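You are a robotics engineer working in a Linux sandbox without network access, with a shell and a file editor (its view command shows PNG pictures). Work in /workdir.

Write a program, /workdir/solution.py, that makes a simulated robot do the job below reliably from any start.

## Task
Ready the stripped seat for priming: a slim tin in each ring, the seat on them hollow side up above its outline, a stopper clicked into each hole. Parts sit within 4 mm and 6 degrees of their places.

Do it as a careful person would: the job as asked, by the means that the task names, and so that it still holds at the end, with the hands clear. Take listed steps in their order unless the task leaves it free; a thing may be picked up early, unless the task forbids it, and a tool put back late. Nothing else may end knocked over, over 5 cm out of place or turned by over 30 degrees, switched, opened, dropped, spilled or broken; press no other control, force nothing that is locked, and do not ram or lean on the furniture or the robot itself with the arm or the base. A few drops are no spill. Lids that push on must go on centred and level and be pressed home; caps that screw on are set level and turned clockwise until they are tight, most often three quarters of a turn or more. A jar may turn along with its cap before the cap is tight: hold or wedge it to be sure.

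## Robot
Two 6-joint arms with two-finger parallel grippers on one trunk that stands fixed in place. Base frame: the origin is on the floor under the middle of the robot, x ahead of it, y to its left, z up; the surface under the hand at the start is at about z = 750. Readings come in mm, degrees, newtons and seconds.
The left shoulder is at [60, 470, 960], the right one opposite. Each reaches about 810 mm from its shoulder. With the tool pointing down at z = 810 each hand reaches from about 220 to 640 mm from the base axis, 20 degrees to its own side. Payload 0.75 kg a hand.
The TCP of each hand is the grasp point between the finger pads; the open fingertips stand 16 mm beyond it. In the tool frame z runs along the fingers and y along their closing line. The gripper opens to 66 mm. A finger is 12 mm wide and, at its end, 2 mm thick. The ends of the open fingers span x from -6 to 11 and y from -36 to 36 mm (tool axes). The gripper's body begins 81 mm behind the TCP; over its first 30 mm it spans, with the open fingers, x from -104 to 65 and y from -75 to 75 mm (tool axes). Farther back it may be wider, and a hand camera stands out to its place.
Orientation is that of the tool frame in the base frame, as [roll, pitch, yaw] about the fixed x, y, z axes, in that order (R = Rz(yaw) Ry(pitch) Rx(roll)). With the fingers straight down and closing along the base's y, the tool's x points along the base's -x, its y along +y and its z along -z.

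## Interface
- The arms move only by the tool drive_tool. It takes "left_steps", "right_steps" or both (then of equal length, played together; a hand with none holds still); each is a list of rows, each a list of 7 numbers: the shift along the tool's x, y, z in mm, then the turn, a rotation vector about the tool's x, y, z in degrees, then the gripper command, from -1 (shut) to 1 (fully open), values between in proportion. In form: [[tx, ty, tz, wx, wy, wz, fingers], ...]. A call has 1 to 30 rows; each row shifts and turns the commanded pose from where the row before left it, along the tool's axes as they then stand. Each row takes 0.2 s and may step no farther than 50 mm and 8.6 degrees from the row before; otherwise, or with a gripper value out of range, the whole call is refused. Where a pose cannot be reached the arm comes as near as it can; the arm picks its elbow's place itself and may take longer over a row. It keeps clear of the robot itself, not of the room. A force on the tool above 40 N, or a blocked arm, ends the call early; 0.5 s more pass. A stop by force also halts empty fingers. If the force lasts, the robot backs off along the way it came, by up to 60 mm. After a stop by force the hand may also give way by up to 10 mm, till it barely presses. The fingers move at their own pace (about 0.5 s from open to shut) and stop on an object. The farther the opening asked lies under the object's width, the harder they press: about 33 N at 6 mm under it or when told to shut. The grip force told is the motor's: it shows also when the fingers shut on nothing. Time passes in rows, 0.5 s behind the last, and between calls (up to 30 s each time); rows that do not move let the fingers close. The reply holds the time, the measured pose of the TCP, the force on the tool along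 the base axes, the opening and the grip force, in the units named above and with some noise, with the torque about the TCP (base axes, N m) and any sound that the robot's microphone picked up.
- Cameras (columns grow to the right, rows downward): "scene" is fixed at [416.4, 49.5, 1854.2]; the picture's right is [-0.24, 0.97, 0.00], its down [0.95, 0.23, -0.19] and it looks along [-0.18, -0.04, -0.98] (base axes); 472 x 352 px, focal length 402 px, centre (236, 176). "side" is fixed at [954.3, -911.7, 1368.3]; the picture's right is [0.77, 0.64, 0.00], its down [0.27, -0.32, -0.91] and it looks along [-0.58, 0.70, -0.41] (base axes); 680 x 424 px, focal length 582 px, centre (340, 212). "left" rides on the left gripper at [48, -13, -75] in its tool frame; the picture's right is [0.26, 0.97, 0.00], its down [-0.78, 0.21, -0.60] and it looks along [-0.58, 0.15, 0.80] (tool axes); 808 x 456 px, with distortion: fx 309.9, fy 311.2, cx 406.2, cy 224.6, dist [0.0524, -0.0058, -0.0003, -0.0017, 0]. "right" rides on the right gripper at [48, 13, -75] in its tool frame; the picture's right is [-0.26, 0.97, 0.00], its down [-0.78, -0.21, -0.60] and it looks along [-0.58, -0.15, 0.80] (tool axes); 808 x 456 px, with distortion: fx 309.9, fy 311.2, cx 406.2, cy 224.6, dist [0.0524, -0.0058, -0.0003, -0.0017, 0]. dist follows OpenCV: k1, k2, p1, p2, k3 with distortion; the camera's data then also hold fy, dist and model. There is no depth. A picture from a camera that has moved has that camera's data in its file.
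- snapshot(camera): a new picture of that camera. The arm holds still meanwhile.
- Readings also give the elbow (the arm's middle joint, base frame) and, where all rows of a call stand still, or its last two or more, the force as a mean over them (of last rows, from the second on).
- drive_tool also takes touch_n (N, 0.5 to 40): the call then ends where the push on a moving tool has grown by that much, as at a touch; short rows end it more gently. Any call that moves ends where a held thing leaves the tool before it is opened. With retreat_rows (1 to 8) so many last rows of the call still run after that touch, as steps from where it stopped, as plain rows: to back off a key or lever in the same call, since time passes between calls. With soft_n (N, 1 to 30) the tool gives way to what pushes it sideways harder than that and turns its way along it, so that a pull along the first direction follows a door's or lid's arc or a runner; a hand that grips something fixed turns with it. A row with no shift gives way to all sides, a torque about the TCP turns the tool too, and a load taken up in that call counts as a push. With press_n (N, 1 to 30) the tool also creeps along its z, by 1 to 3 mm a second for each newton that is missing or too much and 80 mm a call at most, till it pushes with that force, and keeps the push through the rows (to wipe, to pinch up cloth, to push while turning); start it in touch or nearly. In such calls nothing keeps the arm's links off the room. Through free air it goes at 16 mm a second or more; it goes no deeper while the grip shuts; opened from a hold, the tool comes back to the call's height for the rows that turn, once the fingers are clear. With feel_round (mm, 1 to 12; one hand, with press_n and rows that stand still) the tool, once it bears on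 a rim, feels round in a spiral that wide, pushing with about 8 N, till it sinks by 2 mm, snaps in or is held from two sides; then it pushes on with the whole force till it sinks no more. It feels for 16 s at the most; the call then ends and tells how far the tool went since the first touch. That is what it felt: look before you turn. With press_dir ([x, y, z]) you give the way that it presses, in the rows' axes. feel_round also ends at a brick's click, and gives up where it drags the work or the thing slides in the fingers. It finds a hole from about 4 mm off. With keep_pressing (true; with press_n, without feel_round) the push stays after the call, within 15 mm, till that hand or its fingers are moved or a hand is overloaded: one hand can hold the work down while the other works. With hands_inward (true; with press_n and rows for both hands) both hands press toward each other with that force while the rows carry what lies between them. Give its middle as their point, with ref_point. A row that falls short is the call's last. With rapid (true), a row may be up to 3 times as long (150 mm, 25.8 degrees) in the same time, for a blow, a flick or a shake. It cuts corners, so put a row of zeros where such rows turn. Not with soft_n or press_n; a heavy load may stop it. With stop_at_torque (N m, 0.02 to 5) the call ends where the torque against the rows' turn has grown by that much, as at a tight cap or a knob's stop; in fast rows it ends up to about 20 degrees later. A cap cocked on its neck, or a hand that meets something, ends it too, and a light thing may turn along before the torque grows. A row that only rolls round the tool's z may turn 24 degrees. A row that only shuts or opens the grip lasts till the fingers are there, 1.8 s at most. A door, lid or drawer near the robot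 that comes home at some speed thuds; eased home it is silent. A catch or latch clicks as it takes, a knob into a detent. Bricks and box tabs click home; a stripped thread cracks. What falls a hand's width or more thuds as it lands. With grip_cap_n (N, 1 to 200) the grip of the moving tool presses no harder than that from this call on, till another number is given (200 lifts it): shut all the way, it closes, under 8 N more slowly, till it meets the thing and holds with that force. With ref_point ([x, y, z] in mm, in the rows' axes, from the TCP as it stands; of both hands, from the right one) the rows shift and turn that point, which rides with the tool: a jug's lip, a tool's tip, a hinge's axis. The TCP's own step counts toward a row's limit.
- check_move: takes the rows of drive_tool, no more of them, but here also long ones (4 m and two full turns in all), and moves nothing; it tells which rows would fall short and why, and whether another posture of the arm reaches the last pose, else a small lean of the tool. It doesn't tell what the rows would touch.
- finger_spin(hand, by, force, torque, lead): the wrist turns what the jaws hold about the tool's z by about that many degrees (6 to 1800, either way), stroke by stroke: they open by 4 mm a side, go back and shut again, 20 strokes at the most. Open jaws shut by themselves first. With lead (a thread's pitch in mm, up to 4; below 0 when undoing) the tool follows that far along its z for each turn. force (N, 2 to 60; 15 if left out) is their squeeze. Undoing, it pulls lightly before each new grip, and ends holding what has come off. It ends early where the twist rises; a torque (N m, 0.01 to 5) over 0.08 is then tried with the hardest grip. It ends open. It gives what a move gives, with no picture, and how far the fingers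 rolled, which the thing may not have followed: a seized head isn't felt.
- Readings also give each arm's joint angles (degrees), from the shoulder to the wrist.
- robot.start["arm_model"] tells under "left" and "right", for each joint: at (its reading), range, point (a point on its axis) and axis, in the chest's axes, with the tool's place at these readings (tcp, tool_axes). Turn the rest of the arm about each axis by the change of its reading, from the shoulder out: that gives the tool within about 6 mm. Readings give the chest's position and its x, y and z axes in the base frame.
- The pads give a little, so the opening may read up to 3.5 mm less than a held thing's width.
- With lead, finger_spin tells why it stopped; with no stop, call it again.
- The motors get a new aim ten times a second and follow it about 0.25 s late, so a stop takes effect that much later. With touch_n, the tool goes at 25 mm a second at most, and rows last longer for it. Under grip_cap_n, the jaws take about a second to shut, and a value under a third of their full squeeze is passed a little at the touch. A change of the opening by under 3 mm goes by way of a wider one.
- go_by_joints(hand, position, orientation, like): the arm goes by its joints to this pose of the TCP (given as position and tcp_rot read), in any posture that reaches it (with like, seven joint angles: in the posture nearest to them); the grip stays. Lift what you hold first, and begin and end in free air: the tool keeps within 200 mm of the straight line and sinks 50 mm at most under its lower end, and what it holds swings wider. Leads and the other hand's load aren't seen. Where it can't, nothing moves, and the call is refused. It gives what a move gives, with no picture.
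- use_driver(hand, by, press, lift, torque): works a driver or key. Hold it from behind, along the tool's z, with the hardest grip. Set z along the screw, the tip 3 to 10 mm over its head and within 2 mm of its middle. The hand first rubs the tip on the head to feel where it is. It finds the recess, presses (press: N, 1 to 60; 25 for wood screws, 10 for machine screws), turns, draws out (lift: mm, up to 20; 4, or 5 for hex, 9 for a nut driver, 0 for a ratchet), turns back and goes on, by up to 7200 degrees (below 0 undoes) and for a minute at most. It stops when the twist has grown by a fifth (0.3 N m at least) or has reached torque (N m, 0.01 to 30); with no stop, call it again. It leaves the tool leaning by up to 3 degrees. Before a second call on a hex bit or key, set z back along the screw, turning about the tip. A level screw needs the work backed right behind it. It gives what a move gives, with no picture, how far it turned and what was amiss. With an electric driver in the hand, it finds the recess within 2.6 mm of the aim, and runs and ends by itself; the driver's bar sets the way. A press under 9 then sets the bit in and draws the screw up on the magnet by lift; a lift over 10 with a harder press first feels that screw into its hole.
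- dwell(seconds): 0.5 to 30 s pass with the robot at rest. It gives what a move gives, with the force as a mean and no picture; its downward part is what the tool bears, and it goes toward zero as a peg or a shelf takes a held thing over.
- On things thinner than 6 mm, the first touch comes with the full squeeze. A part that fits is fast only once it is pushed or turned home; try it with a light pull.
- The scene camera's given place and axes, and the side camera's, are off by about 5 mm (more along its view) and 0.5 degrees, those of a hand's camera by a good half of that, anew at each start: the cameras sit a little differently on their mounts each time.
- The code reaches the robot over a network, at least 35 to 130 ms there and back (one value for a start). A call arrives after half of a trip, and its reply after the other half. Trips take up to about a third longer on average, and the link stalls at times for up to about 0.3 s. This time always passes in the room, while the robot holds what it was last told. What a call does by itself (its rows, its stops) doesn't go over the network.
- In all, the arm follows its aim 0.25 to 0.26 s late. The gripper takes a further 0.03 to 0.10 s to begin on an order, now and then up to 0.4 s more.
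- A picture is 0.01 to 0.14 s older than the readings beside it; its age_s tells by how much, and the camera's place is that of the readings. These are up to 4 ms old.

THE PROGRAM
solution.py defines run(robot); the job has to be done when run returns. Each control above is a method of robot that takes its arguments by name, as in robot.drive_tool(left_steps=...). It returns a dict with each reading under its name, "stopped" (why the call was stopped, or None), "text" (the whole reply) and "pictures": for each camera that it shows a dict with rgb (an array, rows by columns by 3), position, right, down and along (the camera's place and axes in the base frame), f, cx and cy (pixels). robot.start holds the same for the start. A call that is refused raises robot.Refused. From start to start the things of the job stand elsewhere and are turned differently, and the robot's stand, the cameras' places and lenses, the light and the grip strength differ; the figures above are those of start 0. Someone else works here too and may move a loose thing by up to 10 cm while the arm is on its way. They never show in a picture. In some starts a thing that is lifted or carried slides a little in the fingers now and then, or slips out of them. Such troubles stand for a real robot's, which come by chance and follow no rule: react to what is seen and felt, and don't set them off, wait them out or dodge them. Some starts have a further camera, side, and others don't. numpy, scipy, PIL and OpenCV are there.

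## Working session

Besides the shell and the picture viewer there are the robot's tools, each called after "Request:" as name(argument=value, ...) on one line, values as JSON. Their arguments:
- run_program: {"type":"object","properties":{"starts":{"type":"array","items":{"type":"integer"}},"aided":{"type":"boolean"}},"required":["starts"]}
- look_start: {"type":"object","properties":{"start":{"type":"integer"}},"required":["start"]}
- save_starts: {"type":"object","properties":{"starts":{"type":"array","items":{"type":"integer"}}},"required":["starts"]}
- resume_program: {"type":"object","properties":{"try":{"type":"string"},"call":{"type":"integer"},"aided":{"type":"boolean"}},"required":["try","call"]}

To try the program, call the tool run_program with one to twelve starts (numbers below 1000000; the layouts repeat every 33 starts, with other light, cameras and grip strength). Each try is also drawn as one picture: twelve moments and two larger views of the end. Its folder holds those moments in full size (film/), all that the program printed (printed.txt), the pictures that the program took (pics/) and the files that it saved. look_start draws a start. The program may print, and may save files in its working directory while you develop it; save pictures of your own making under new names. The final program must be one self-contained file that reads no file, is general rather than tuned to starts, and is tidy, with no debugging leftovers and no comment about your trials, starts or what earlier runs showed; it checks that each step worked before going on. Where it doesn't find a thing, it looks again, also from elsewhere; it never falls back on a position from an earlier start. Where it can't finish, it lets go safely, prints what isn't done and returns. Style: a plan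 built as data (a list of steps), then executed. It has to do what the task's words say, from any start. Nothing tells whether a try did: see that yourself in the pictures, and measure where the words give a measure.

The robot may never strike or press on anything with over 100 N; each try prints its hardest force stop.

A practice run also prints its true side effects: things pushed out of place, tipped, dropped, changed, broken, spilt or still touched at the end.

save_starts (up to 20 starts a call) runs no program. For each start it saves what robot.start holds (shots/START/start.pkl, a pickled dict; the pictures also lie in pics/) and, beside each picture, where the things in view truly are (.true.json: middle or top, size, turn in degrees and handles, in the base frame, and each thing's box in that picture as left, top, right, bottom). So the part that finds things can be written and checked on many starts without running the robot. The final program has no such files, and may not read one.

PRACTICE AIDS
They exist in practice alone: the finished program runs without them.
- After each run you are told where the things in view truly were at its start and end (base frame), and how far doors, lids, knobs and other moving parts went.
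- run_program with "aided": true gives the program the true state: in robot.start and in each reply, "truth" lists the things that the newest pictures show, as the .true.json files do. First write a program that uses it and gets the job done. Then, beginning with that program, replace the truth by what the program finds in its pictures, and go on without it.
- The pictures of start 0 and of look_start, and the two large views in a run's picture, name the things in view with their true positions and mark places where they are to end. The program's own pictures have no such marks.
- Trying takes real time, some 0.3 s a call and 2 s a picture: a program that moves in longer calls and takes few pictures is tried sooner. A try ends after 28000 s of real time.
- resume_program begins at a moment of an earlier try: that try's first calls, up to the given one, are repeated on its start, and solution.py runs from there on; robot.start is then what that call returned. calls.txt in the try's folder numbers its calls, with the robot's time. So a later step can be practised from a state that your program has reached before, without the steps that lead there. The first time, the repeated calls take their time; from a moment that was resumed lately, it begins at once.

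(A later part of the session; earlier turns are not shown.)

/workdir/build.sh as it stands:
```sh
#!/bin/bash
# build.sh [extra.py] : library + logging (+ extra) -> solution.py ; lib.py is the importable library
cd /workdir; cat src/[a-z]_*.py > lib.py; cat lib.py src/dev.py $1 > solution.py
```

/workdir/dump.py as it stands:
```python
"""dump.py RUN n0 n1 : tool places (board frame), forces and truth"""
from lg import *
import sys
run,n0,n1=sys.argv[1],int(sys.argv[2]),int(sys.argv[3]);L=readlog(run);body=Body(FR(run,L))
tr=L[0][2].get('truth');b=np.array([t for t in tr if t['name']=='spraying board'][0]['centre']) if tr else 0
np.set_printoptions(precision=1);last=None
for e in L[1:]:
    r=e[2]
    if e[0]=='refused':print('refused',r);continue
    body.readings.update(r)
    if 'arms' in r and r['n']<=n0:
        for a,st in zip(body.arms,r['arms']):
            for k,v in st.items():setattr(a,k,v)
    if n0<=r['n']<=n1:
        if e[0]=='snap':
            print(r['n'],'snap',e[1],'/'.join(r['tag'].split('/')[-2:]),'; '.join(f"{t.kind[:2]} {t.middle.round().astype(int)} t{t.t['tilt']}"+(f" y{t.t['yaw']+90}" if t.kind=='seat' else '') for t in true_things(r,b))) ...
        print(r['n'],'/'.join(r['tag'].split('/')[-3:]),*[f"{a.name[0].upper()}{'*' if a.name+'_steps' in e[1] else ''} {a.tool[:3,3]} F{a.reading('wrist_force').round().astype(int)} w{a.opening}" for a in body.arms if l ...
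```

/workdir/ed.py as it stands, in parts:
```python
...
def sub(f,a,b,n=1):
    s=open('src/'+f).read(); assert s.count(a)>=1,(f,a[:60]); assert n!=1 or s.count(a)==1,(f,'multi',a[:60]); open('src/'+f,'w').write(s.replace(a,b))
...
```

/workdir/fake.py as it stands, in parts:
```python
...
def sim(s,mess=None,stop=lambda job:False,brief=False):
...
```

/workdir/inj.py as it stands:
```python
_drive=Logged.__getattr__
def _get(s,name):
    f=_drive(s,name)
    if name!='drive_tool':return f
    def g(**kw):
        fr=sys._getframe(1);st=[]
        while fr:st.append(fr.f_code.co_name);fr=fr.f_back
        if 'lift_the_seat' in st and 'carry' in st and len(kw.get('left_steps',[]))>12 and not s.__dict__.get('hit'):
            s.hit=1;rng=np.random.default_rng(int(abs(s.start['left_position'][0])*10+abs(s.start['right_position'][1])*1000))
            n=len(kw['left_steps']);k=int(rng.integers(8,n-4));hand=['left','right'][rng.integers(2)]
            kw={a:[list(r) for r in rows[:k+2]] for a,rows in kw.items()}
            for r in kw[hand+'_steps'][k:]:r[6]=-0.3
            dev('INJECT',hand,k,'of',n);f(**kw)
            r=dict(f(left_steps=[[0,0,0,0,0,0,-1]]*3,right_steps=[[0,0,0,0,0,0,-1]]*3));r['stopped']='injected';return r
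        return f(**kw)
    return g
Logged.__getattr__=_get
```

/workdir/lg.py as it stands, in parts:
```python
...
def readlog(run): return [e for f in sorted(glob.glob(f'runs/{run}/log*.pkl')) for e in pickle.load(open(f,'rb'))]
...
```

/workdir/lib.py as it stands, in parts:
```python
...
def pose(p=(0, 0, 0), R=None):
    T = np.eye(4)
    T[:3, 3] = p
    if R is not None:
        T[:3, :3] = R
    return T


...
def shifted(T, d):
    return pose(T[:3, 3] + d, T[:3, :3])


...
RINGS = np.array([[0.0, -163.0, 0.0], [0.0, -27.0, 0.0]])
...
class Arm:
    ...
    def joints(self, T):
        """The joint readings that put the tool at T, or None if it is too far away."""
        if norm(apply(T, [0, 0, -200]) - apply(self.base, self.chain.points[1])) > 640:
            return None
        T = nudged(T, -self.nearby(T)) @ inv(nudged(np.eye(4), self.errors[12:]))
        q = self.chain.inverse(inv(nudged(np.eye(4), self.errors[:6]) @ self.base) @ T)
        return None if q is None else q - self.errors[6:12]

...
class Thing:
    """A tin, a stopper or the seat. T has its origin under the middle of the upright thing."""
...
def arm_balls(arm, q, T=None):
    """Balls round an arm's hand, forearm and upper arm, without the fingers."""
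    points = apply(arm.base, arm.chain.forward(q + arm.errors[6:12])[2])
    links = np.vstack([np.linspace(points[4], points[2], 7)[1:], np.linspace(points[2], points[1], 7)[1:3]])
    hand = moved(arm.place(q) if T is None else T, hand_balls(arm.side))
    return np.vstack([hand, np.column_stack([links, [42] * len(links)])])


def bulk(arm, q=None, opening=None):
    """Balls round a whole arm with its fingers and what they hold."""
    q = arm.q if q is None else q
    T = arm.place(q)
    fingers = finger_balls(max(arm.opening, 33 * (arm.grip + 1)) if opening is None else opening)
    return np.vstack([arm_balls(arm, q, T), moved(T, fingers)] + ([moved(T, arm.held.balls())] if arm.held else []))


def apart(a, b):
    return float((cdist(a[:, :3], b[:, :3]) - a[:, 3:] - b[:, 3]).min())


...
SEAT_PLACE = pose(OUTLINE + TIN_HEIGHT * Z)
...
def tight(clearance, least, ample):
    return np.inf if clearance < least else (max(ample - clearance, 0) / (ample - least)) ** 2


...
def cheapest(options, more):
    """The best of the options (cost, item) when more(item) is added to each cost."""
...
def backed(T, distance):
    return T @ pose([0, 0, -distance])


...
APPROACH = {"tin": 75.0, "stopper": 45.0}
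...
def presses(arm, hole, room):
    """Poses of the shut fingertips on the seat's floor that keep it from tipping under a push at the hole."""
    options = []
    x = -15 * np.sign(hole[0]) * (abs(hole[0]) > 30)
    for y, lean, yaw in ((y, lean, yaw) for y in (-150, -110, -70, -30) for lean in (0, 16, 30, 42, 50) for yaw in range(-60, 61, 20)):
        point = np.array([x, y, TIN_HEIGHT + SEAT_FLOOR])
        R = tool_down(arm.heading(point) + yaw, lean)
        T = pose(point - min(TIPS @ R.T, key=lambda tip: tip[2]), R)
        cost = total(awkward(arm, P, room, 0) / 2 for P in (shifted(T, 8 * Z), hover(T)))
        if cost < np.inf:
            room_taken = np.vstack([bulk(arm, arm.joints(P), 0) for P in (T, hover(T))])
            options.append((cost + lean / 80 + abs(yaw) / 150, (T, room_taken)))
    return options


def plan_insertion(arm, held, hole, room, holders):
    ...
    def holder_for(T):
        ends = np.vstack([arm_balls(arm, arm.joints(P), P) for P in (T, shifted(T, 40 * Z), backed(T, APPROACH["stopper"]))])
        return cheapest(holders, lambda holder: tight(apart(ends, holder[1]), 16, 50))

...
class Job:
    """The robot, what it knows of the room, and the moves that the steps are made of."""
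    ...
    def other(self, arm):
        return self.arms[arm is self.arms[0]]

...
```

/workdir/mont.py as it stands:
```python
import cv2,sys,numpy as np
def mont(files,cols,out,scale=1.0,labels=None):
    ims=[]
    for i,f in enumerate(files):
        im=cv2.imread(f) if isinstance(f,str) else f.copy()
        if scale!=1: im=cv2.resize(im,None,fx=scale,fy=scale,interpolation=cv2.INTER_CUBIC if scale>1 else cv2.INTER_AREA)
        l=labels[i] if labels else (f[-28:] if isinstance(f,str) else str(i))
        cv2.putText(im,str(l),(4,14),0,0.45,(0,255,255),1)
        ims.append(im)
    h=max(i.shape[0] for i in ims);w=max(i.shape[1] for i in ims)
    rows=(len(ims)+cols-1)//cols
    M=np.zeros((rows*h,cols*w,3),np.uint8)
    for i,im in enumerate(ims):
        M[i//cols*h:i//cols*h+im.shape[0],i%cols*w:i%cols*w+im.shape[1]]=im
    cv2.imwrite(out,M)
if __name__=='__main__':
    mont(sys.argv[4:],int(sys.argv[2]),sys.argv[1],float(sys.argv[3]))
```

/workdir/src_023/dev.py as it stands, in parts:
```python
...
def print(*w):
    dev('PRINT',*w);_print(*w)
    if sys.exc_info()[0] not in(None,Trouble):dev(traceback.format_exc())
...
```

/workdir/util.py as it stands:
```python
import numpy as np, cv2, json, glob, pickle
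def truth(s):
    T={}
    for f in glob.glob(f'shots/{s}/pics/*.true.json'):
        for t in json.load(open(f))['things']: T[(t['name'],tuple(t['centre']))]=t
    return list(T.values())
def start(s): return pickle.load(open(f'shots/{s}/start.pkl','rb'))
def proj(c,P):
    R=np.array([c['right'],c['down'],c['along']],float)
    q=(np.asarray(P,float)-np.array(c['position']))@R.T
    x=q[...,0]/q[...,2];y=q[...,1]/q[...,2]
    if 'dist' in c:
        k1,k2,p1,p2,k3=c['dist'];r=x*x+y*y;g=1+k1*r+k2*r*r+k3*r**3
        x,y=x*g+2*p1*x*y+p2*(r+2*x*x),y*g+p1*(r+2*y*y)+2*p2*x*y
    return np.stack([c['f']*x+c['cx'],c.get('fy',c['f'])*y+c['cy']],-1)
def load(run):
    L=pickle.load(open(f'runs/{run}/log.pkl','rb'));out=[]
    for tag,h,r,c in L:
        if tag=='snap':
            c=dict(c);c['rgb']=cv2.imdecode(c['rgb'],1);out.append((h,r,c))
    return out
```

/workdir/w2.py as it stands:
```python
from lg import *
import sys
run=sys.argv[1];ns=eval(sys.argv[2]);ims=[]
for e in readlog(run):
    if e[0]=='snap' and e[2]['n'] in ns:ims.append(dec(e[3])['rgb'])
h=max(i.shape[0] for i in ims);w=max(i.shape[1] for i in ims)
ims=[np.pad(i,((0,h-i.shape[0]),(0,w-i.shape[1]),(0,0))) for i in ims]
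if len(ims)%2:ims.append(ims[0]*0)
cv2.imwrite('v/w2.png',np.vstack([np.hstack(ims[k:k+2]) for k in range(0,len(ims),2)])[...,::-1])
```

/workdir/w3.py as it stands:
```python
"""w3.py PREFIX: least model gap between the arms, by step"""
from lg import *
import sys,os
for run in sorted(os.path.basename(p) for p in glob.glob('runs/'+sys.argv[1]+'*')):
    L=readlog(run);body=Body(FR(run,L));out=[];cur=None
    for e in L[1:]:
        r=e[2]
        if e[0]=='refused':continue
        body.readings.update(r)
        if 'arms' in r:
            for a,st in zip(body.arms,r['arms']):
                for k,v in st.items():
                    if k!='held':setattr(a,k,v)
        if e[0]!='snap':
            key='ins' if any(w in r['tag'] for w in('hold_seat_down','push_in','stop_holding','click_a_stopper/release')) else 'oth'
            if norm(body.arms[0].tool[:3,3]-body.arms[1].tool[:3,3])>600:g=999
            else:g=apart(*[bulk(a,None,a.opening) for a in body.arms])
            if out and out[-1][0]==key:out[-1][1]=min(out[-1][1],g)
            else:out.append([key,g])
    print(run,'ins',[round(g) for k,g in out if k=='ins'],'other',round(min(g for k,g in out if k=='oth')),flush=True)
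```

```bash
cd /workdir && cat ed.py && cat > e9.py <<'EOF'
from ed import *
sub('src/g_plans.py','''        ends = np.vstack([arm_balls(arm, arm.joints(P), P) for P in (T, shifted(T, 40 * Z), backed(T, APPROACH["stopper"]))])
        return cheapest(holders, lambda holder: tight(apart(ends, holder[1]), 16, 50))''','''        ends = np.vstack([bulk(arm, arm.joints(P), 30) for P in (T, shifted(T, 40 * Z), backed(T, APPROACH["stopper"]))])
        return cheapest(holders, lambda holder: 1.5 * tight(apart(ends, holder[1]), 21, 50))''')
sub('src/g_plans.py','for y in (-150, -110, -70, -30) for lean in (0, 16, 30, 42, 50) for yaw in range(-60, 61, 20)','for y in (-160, -120, -80, -40, -8) for lean in (0, 16, 30, 42, 50) for yaw in range(-60, 61, 20)')
EOF
python e9.py && ./build.sh inj.py && cat > fi.py <<'EOF'
"""fi.py : insertion plans for each distinct board place"""
from fake import *
import lib
places={}
for s in range(33):places.setdefault(tuple(np.round([t for t in truth(s) if t['name']=='spraying board'][0]['centre'][:2],-1)),s)
starts=list(places.values());k=int(sys.argv[1])
pi=lib.plan_insertion;hs=Job.hold_seat_down
def hold(job,arm,T):
    hs(job,arm,T);print(f'[hold {arm.name[0]} y{T[1,3]:.0f} gap {apart(bulk(arm),bulk(job.other(arm))):.0f}]',end='')
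Job.hold_seat_down=hold
for s in starts[k::2]:
    def mess(things,room):
        seat=[t for t in things if t.kind=='seat'][0];seat.T=SEAT_PLACE.copy()
        things[:]=[seat]+[Thing('stopper',pose(p)) for p in([41,-396,0],[46,-341,0],[-10,-369,0])]+[Thing('tin',pose(r)) for r in RINGS]
    sim(s,mess,stop=lambda job:len(job.clicked)==3,brief=True)
EOF
(python fi.py 0 > v/fi0.txt 2>&1 &) ; python fi.py 1 2>&1 | cut -c1-220; sleep 20; cut -c1-220 v/fi0.txt
```

```text
import re
def sub(f,a,b,n=1):
    s=open('src/'+f).read(); assert s.count(a)>=1,(f,a[:60]); assert n!=1 or s.count(a)==1,(f,'multi',a[:60]); open('src/'+f,'w').write(s.replace(a,b))
def fn(f,name,new):
    """replace a def (method or function) by name"""
    s=open('src/'+f).read(); m=re.search(r'^( *)def '+name+r'\(.*?(?=^\n*(?:(?!\1 )[ ]*\S)|\Z)',s,re.S|re.M)
    L=s.split('\n');i=[k for k,l in enumerate(L) if re.match(r' *def '+name+r'\(',l)];assert len(i)==1,(name,i);i=i[0]
    ind=len(L[i])-len(L[i].lstrip());j=i+1
    while j<len(L) and (not L[j].strip() or len(L[j])-len(L[j].lstrip())>ind):j+=1
    while not L[j-1].strip():j-=1
    if new: L[i:j]=new.strip('\n').split('\n')
    else:
        while j<len(L) and not L[j].strip():j+=1
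        L[i:j]=[]
    open('src/'+f,'w').write('\n'.join(L))
python3.13: can't open file '/workdir/fi.py': [Errno 2] No such file or directory
python3.13: can't open file '/workdir/fi.py': [Errno 2] No such file or directoryTraceback (most recent call last):
  File "/workdir/e9.py", line 2, in <module>
    sub('src/g_plans.py','''        ends = np.vstack([arm_balls(arm, arm.joints(P), P) for P in (T, shifted(T, 40 * Z), backed(T, APPROACH["stopper"]))])
    ~~~^^^^^^^^^^^^^^^^^^^^^^^^^^^^^^^^^^^^^^^^^^^^^^^^^^^^^^^^^^^^^^^^^^^^^^^^^^^^^^^^^^^^^^^^^^^^^^^^^^^^^^^^^^^^^^^^^^^^^^^^^^^^^^^^^^^^^^^^^^^^^^^^^^
            return cheapest(holders, lambda holder: tight(apart(ends, holder[1]), 16, 50))''','''        ends = np.vstack([bulk(arm, arm.joints(P), 30) for P in (T, shifted(T, 40 * Z), backed(T, APPROACH["stopper"]))])
            ^^^^^^^^^^^^^^^^^^^^^^^^^^^^^^^^^^^^^^^^^^^^^^^^^^^^^^^^^^^^^^^^^^^^^^^^^^^^^^^^^^^^^^^^^^^^^^^^^^^^^^^^^^^^^^^^^^^^^^^^^^^^^^^^^^^^^^^^^^^^^^^^^^^^^^^^^^^^^^^^^^^^^^^^^^^^^^^^^^^^^^^^^^^^^^^^^^^^^^^^^^^^^^
            return cheapest(holders, lambda holder: 1.5 * tight(apart(ends, holder[1]), 21, 50))''')
            ^^^^^^^^^^^^^^^^^^^^^^^^^^^^^^^^^^^^^^^^^^^^^^^^^^^^^^^^^^^^^^^^^^^^^^^^^^^^^^^^^^^^^^^^
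  File "/workdir/ed.py", line 3, in sub
    s=open('src/'+f).read(); assert s.count(a)>=1,(f,a[:60]); assert n!=1 or s.count(a)==1,(f,'multi',a[:60]); open('src/'+f,'w').write(s.replace(a,b))
      ~~~~^^^^^^^^^^
FileNotFoundError: [Errno 2] No such file or directory: 'src/src/g_plans.py'
```

```bash
cd /workdir && sed -i "s#'src/#'#" e9.py && python e9.py && ./build.sh inj.py; cat > fi.py <<'EOF'
"""fi.py : insertion plans for each distinct board place"""
from fake import *
import lib
places={}
for s in range(33):places.setdefault(tuple(np.round([t for t in truth(s) if t['name']=='spraying board'][0]['centre'][:2],-1)),s)
starts=list(places.values());k=int(sys.argv[1])
pi=lib.plan_insertion;hs=Job.hold_seat_down
def hold(job,arm,T):
    hs(job,arm,T);print(f'[hold {arm.name[0]} y{T[1,3]:.0f} gap {apart(bulk(arm),bulk(job.other(arm))):.0f}]',end='')
Job.hold_seat_down=hold
for s in starts[k::2]:
    def mess(things,room):
        seat=[t for t in things if t.kind=='seat'][0];seat.T=SEAT_PLACE.copy()
        things[:]=[seat]+[Thing('stopper',pose(p)) for p in([41,-396,0],[46,-341,0],[-10,-369,0])]+[Thing('tin',pose(r)) for r in RINGS]
    sim(s,mess,stop=lambda job:len(job.clicked)==3,brief=True)
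EOF
(python fi.py 0 > v/fi0.txt 2>&1 &) ; python fi.py 1 2>&1 | cut -c1-220; sleep 20; cut -c1-220 v/fi0.txt
```

```text
[hold l y-4 gap 39][hold l y-1 gap 49][hold l y-11 gap 70]1 [472  70] |7 |8 sR50:2.2 |9 sR41:1.9 |10 sR-0:0.3 45s 595
[hold l y-7 gap 47][hold l y-2 gap 62][hold l y-14 gap 48]3 [422  70] |7 |8 sR41:2.0 |9 sR34:1.9 |10 sR-0:0.3 53s 604
[hold l y-6 gap 47][hold l y-1 gap 54][hold l y-7 gap 85]6 [472 -30] |7 |8 sR46:1.9 |9 sR41:2.0 |10 sR-0:0.4 28s 630
[hold r y-158 gap 47][hold l y-2 gap 45][hold l y-8 gap 118]8 [572  70] |7 |8 sR41:1.3 |7 |8 sL41:1.1 |9 sR41:1.9 |10 sR24:0.7 15s 714
[hold l y-6 gap 48][hold l y-2 gap 66][hold l y-11 gap 53]12 [372  20] |7 |8 sR24:1.9 |9 sR34:2.0 |10 sR-0:0.3 63s 609
[hold l y-4 gap 38][hold l y-1 gap 50][hold l y-8 gap 86]21 [522  20] |7 |8 sR50:2.1 |9 sR41:2.0 |10 sR-0:0.4 18s 609
[hold l y-6 gap 50][hold l y-2 gap 64][hold l y-11 gap 53]30 [372  70] |7 |8 sR41:2.0 |9 sR34:2.0 |10 sR-0:0.3 53s 610
[hold l y-7 gap 48][hold l y-1 gap 52][hold l y-11 gap 53]0 [372 120] |7 |8 sR41:1.9 |9 sR41:1.9 |10 sR-0:0.3 67s 606
[hold l y-7 gap 49][hold l y-1 gap 54][hold l y-11 gap 65]2 [422  20] |7 |8 sR41:2.0 |9 sR41:1.9 |10 sR-0:0.3 49s 626
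[hold l y-2 gap 50][hold l y-1 gap 52][hold l y-37 gap 77]4 [522 -30] |7 |8 sR41:1.9 |9 sR41:2.1 |10 sR-0:0.6 19s 625
[hold l y-1 gap 42][hold l y-1 gap 46][hold l y-13 gap 68]7 [472 120] |7 |8 sR50:2.9 |9 sR41:1.8 |10 sR12:0.3 21s 588
[hold r y-157 gap 52][hold l y-2 gap 44][hold l y-10 gap 77]9 [522 120] |7 |8 sR41:1.3 |7 |8 sL34:0.7 |9 sR41:1.8 |10 sR12:0.4 16s 691
[hold l y-2 gap 36][hold l y-1 gap 47][hold l y-10 gap 87]13 [522  70] |7 |8 sR50:2.9 |9 sR41:1.9 |10 sR12:0.5 17s 598
[hold l y-2 gap 36][hold l y-2 gap 31][hold l y-5 gap 107]25 [572 -30] |7 |8 sR50:2.1 |9 sR41:2.6 |10 sR-0:0.9 14s 623
```

```bash
cd /workdir && python dump.py 023_start95 144 166 l 2>&1 | grep -E "snap|drag_seat/slide" | cut -c1-220; python - <<'EOF'
from lg import *
L=readlog('023_start95')
print([ (t['name'],t['centre'],t.get('size')) for t in L[0][2]['truth']])
for e in L:
    if e[0]=='drive_tool' and e[2]['n'] in(155,156):
        print(e[2]['n'],e[2]['left_joint angles'],e[2]['left_wrist_force'],len(e[1]['left_steps']),e[2]['text'][:400] if e[2]['n']==156 else '')
        if e[2]['n']==156:print(np.round(e[1]['left_steps'],1)[::3])
EOF
python w2.py 023_start95 "[146,149,163,165]"
```

```text
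146 snap left slide_the_seat/look_at_seat se [-38 305   8] t0 y186.0; ti [  1 -25  46] t0; ti [   1 -164   46] t0; st [  67 -452    4] t0; st [  13 -367   13] t0; st [  76 -350   13] t0
149 snap left pinch/look_at_seat se [-38 305   8] t0 y186.0; ti [  1 -25  46] t0; ti [   1 -164   46] t0; st [  67 -452    4] t0; st [  13 -367   13] t0; st [  76 -350   13] t0
156 slide_the_seat/drag_seat/slide L* [-31.5 305.6  33. ] F[ 1  0 -2] w4.5 stopped in row 28 (left hand): the force on the tool passed its limit at 40 N (the readings are from after the stop); the commanded pose is now t
163 snap scene find_the_parts/overview se [-16 231   8] t0 y-85.0; ti [  1 -25  46] t0; ti [   1 -164   46] t0; st [  67 -452    4] t0; st [  13 -367   13] t0; st [  76 -350   13] t0
165 snap right find_the_parts/look se [-16 231   8] t0 y-85.0; ti [  1 -25  46] t0; ti [   1 -164   46] t0; st [  67 -452    4] t0; st [  13 -367   13] t0; st [  76 -350   13] t0
[('stripped seat', [334.0, 324.0, 767.0], [308.0, 189.0, 16.0]), ('slim tin', [369.0, 55.0, 805.0], [56.0, 56.0, 92.0]), ('slim tin', [427.0, -174.0, 805.0], [56.0, 56.0, 92.0]), ('masking stopper', [439.0, -432.0, 763.0], [14.0, 14.0, 26.0]), ('masking stopper', [272.0, -111.0, 772.0], [14.0, 14.0, 26.0]), ('masking stopper', [390.0, -95.0, 772.0], [14.0, 14.0, 26.0]), ('spraying board', [372.0, 20.0, 759.0], [840.0, 220.0, 19.0]), ('cotton rag', [576.0, 217.0, 756.0], None), ('rusty bolt', [545.0, 350.0, 764.0], [12.0, 10.0, 29.0]), ('sanding block', [545.0, 50.0, 765.0], [110.0, 62.0, 30.0]), ('rusty washer', [560.0, 388.0, 751.0], [18.0, 18.0, 2.0]), ('cordless drill gear slider', [680.0, -8.0, 988.0], None), ('cordless drill reversing slider', [683.0, 1.0, 908.0], None), ('cordless drill', [680.0, -18.0, 896.0], [159.0, 68.0, 180.0]), ('cordless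 drill trigger', [680.0, -23.0, 904.0], None), ('wire brush', [522.0, -145.0, 770.0], [266.0, 30.0, 40.0])]
155 [20.0, 24.3, 0.0, 115.4, 4.3, 38.7, -43.5] [-0.3, 0.6, 7.9] 2 
156 [26.1, 12.2, 0.0, 133.0, 2.5, 28.0, 53.0] [0.8, -0.2, -1.7] 30 clock: 235.8
left_position: [341.9, 326.7, 795.8]
left_tcp_rot: [-173.7, 2.9, -150.8]
left_wrist_force: [0.8, -0.2, -1.7]
left_wrist_torque: [0.32, -0.06, 0.42]
left_width: 4.5
left_finger_force: 34.5
left_joint angles: [26.1, 12.2, 0.0, 133.0, 2.5, 28.0, 53.0]
left_elbow: [167.7, 415.2, 1242.0]
right_position: [309.5, -639.7, 1052.1]
right_tcp_rot: [-179.7, 0.4, 155.3]
right_wrist_force: [-1.8, 0
[[  0.2   5.2 -13.3  -1.3  -1.5  -3.9  -1. ]
 [  4.4   0.6  -0.2  -0.    0.   -3.6  -1. ]
 [  4.1   0.1  -0.2  -0.    0.   -3.6  -1. ]
 [  4.   -0.9  -0.1   0.    0.   -3.6  -1. ]
 [  4.2  -3.5   0.1   0.    0.   -3.2  -1. ]
 [  4.6  -2.2   0.1  -0.    0.   -3.6  -1. ]
 [  5.3  -3.    0.2   0.    0.1  -3.6  -1. ]
 [  6.5  -3.8   0.2   0.1   0.1  -3.7  -1. ]
 [  7.6  -3.9   0.3  -0.    0.1  -3.6  -1. ]
 [  8.   -5.9   7.6  -0.8   0.4  -3.6  -1. ]]
```

View /workdir/v/w2.png

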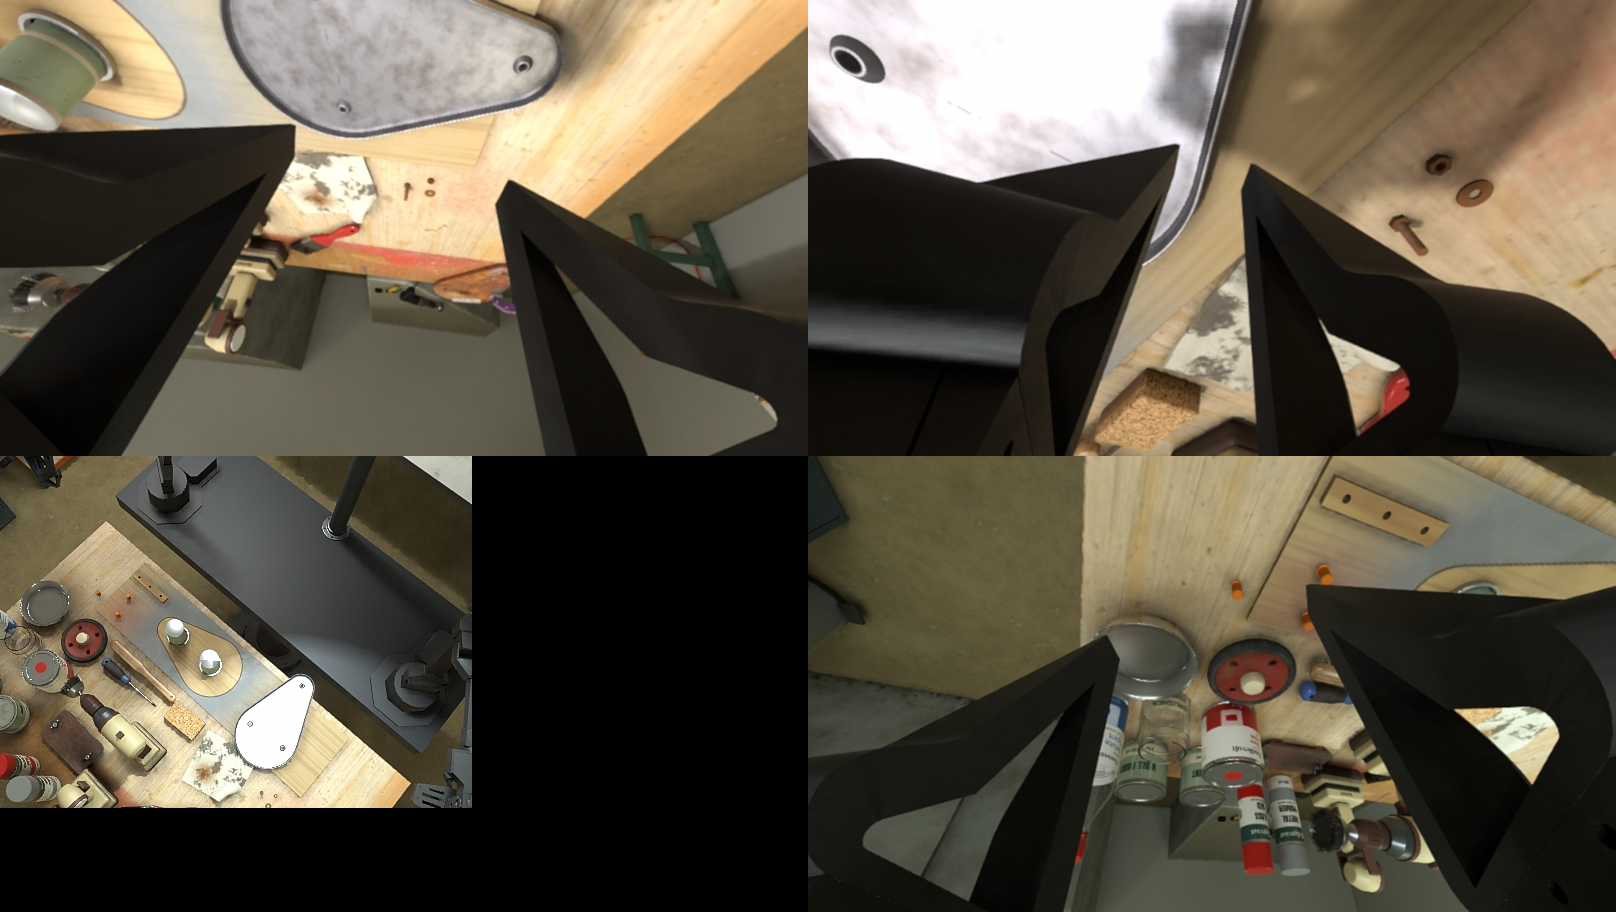

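```bash
cd /workdir && ./build.sh inj.py && rm -rf src_024 && cp -r src src_024; python -c "import solution"
```

```text
(no output)
```

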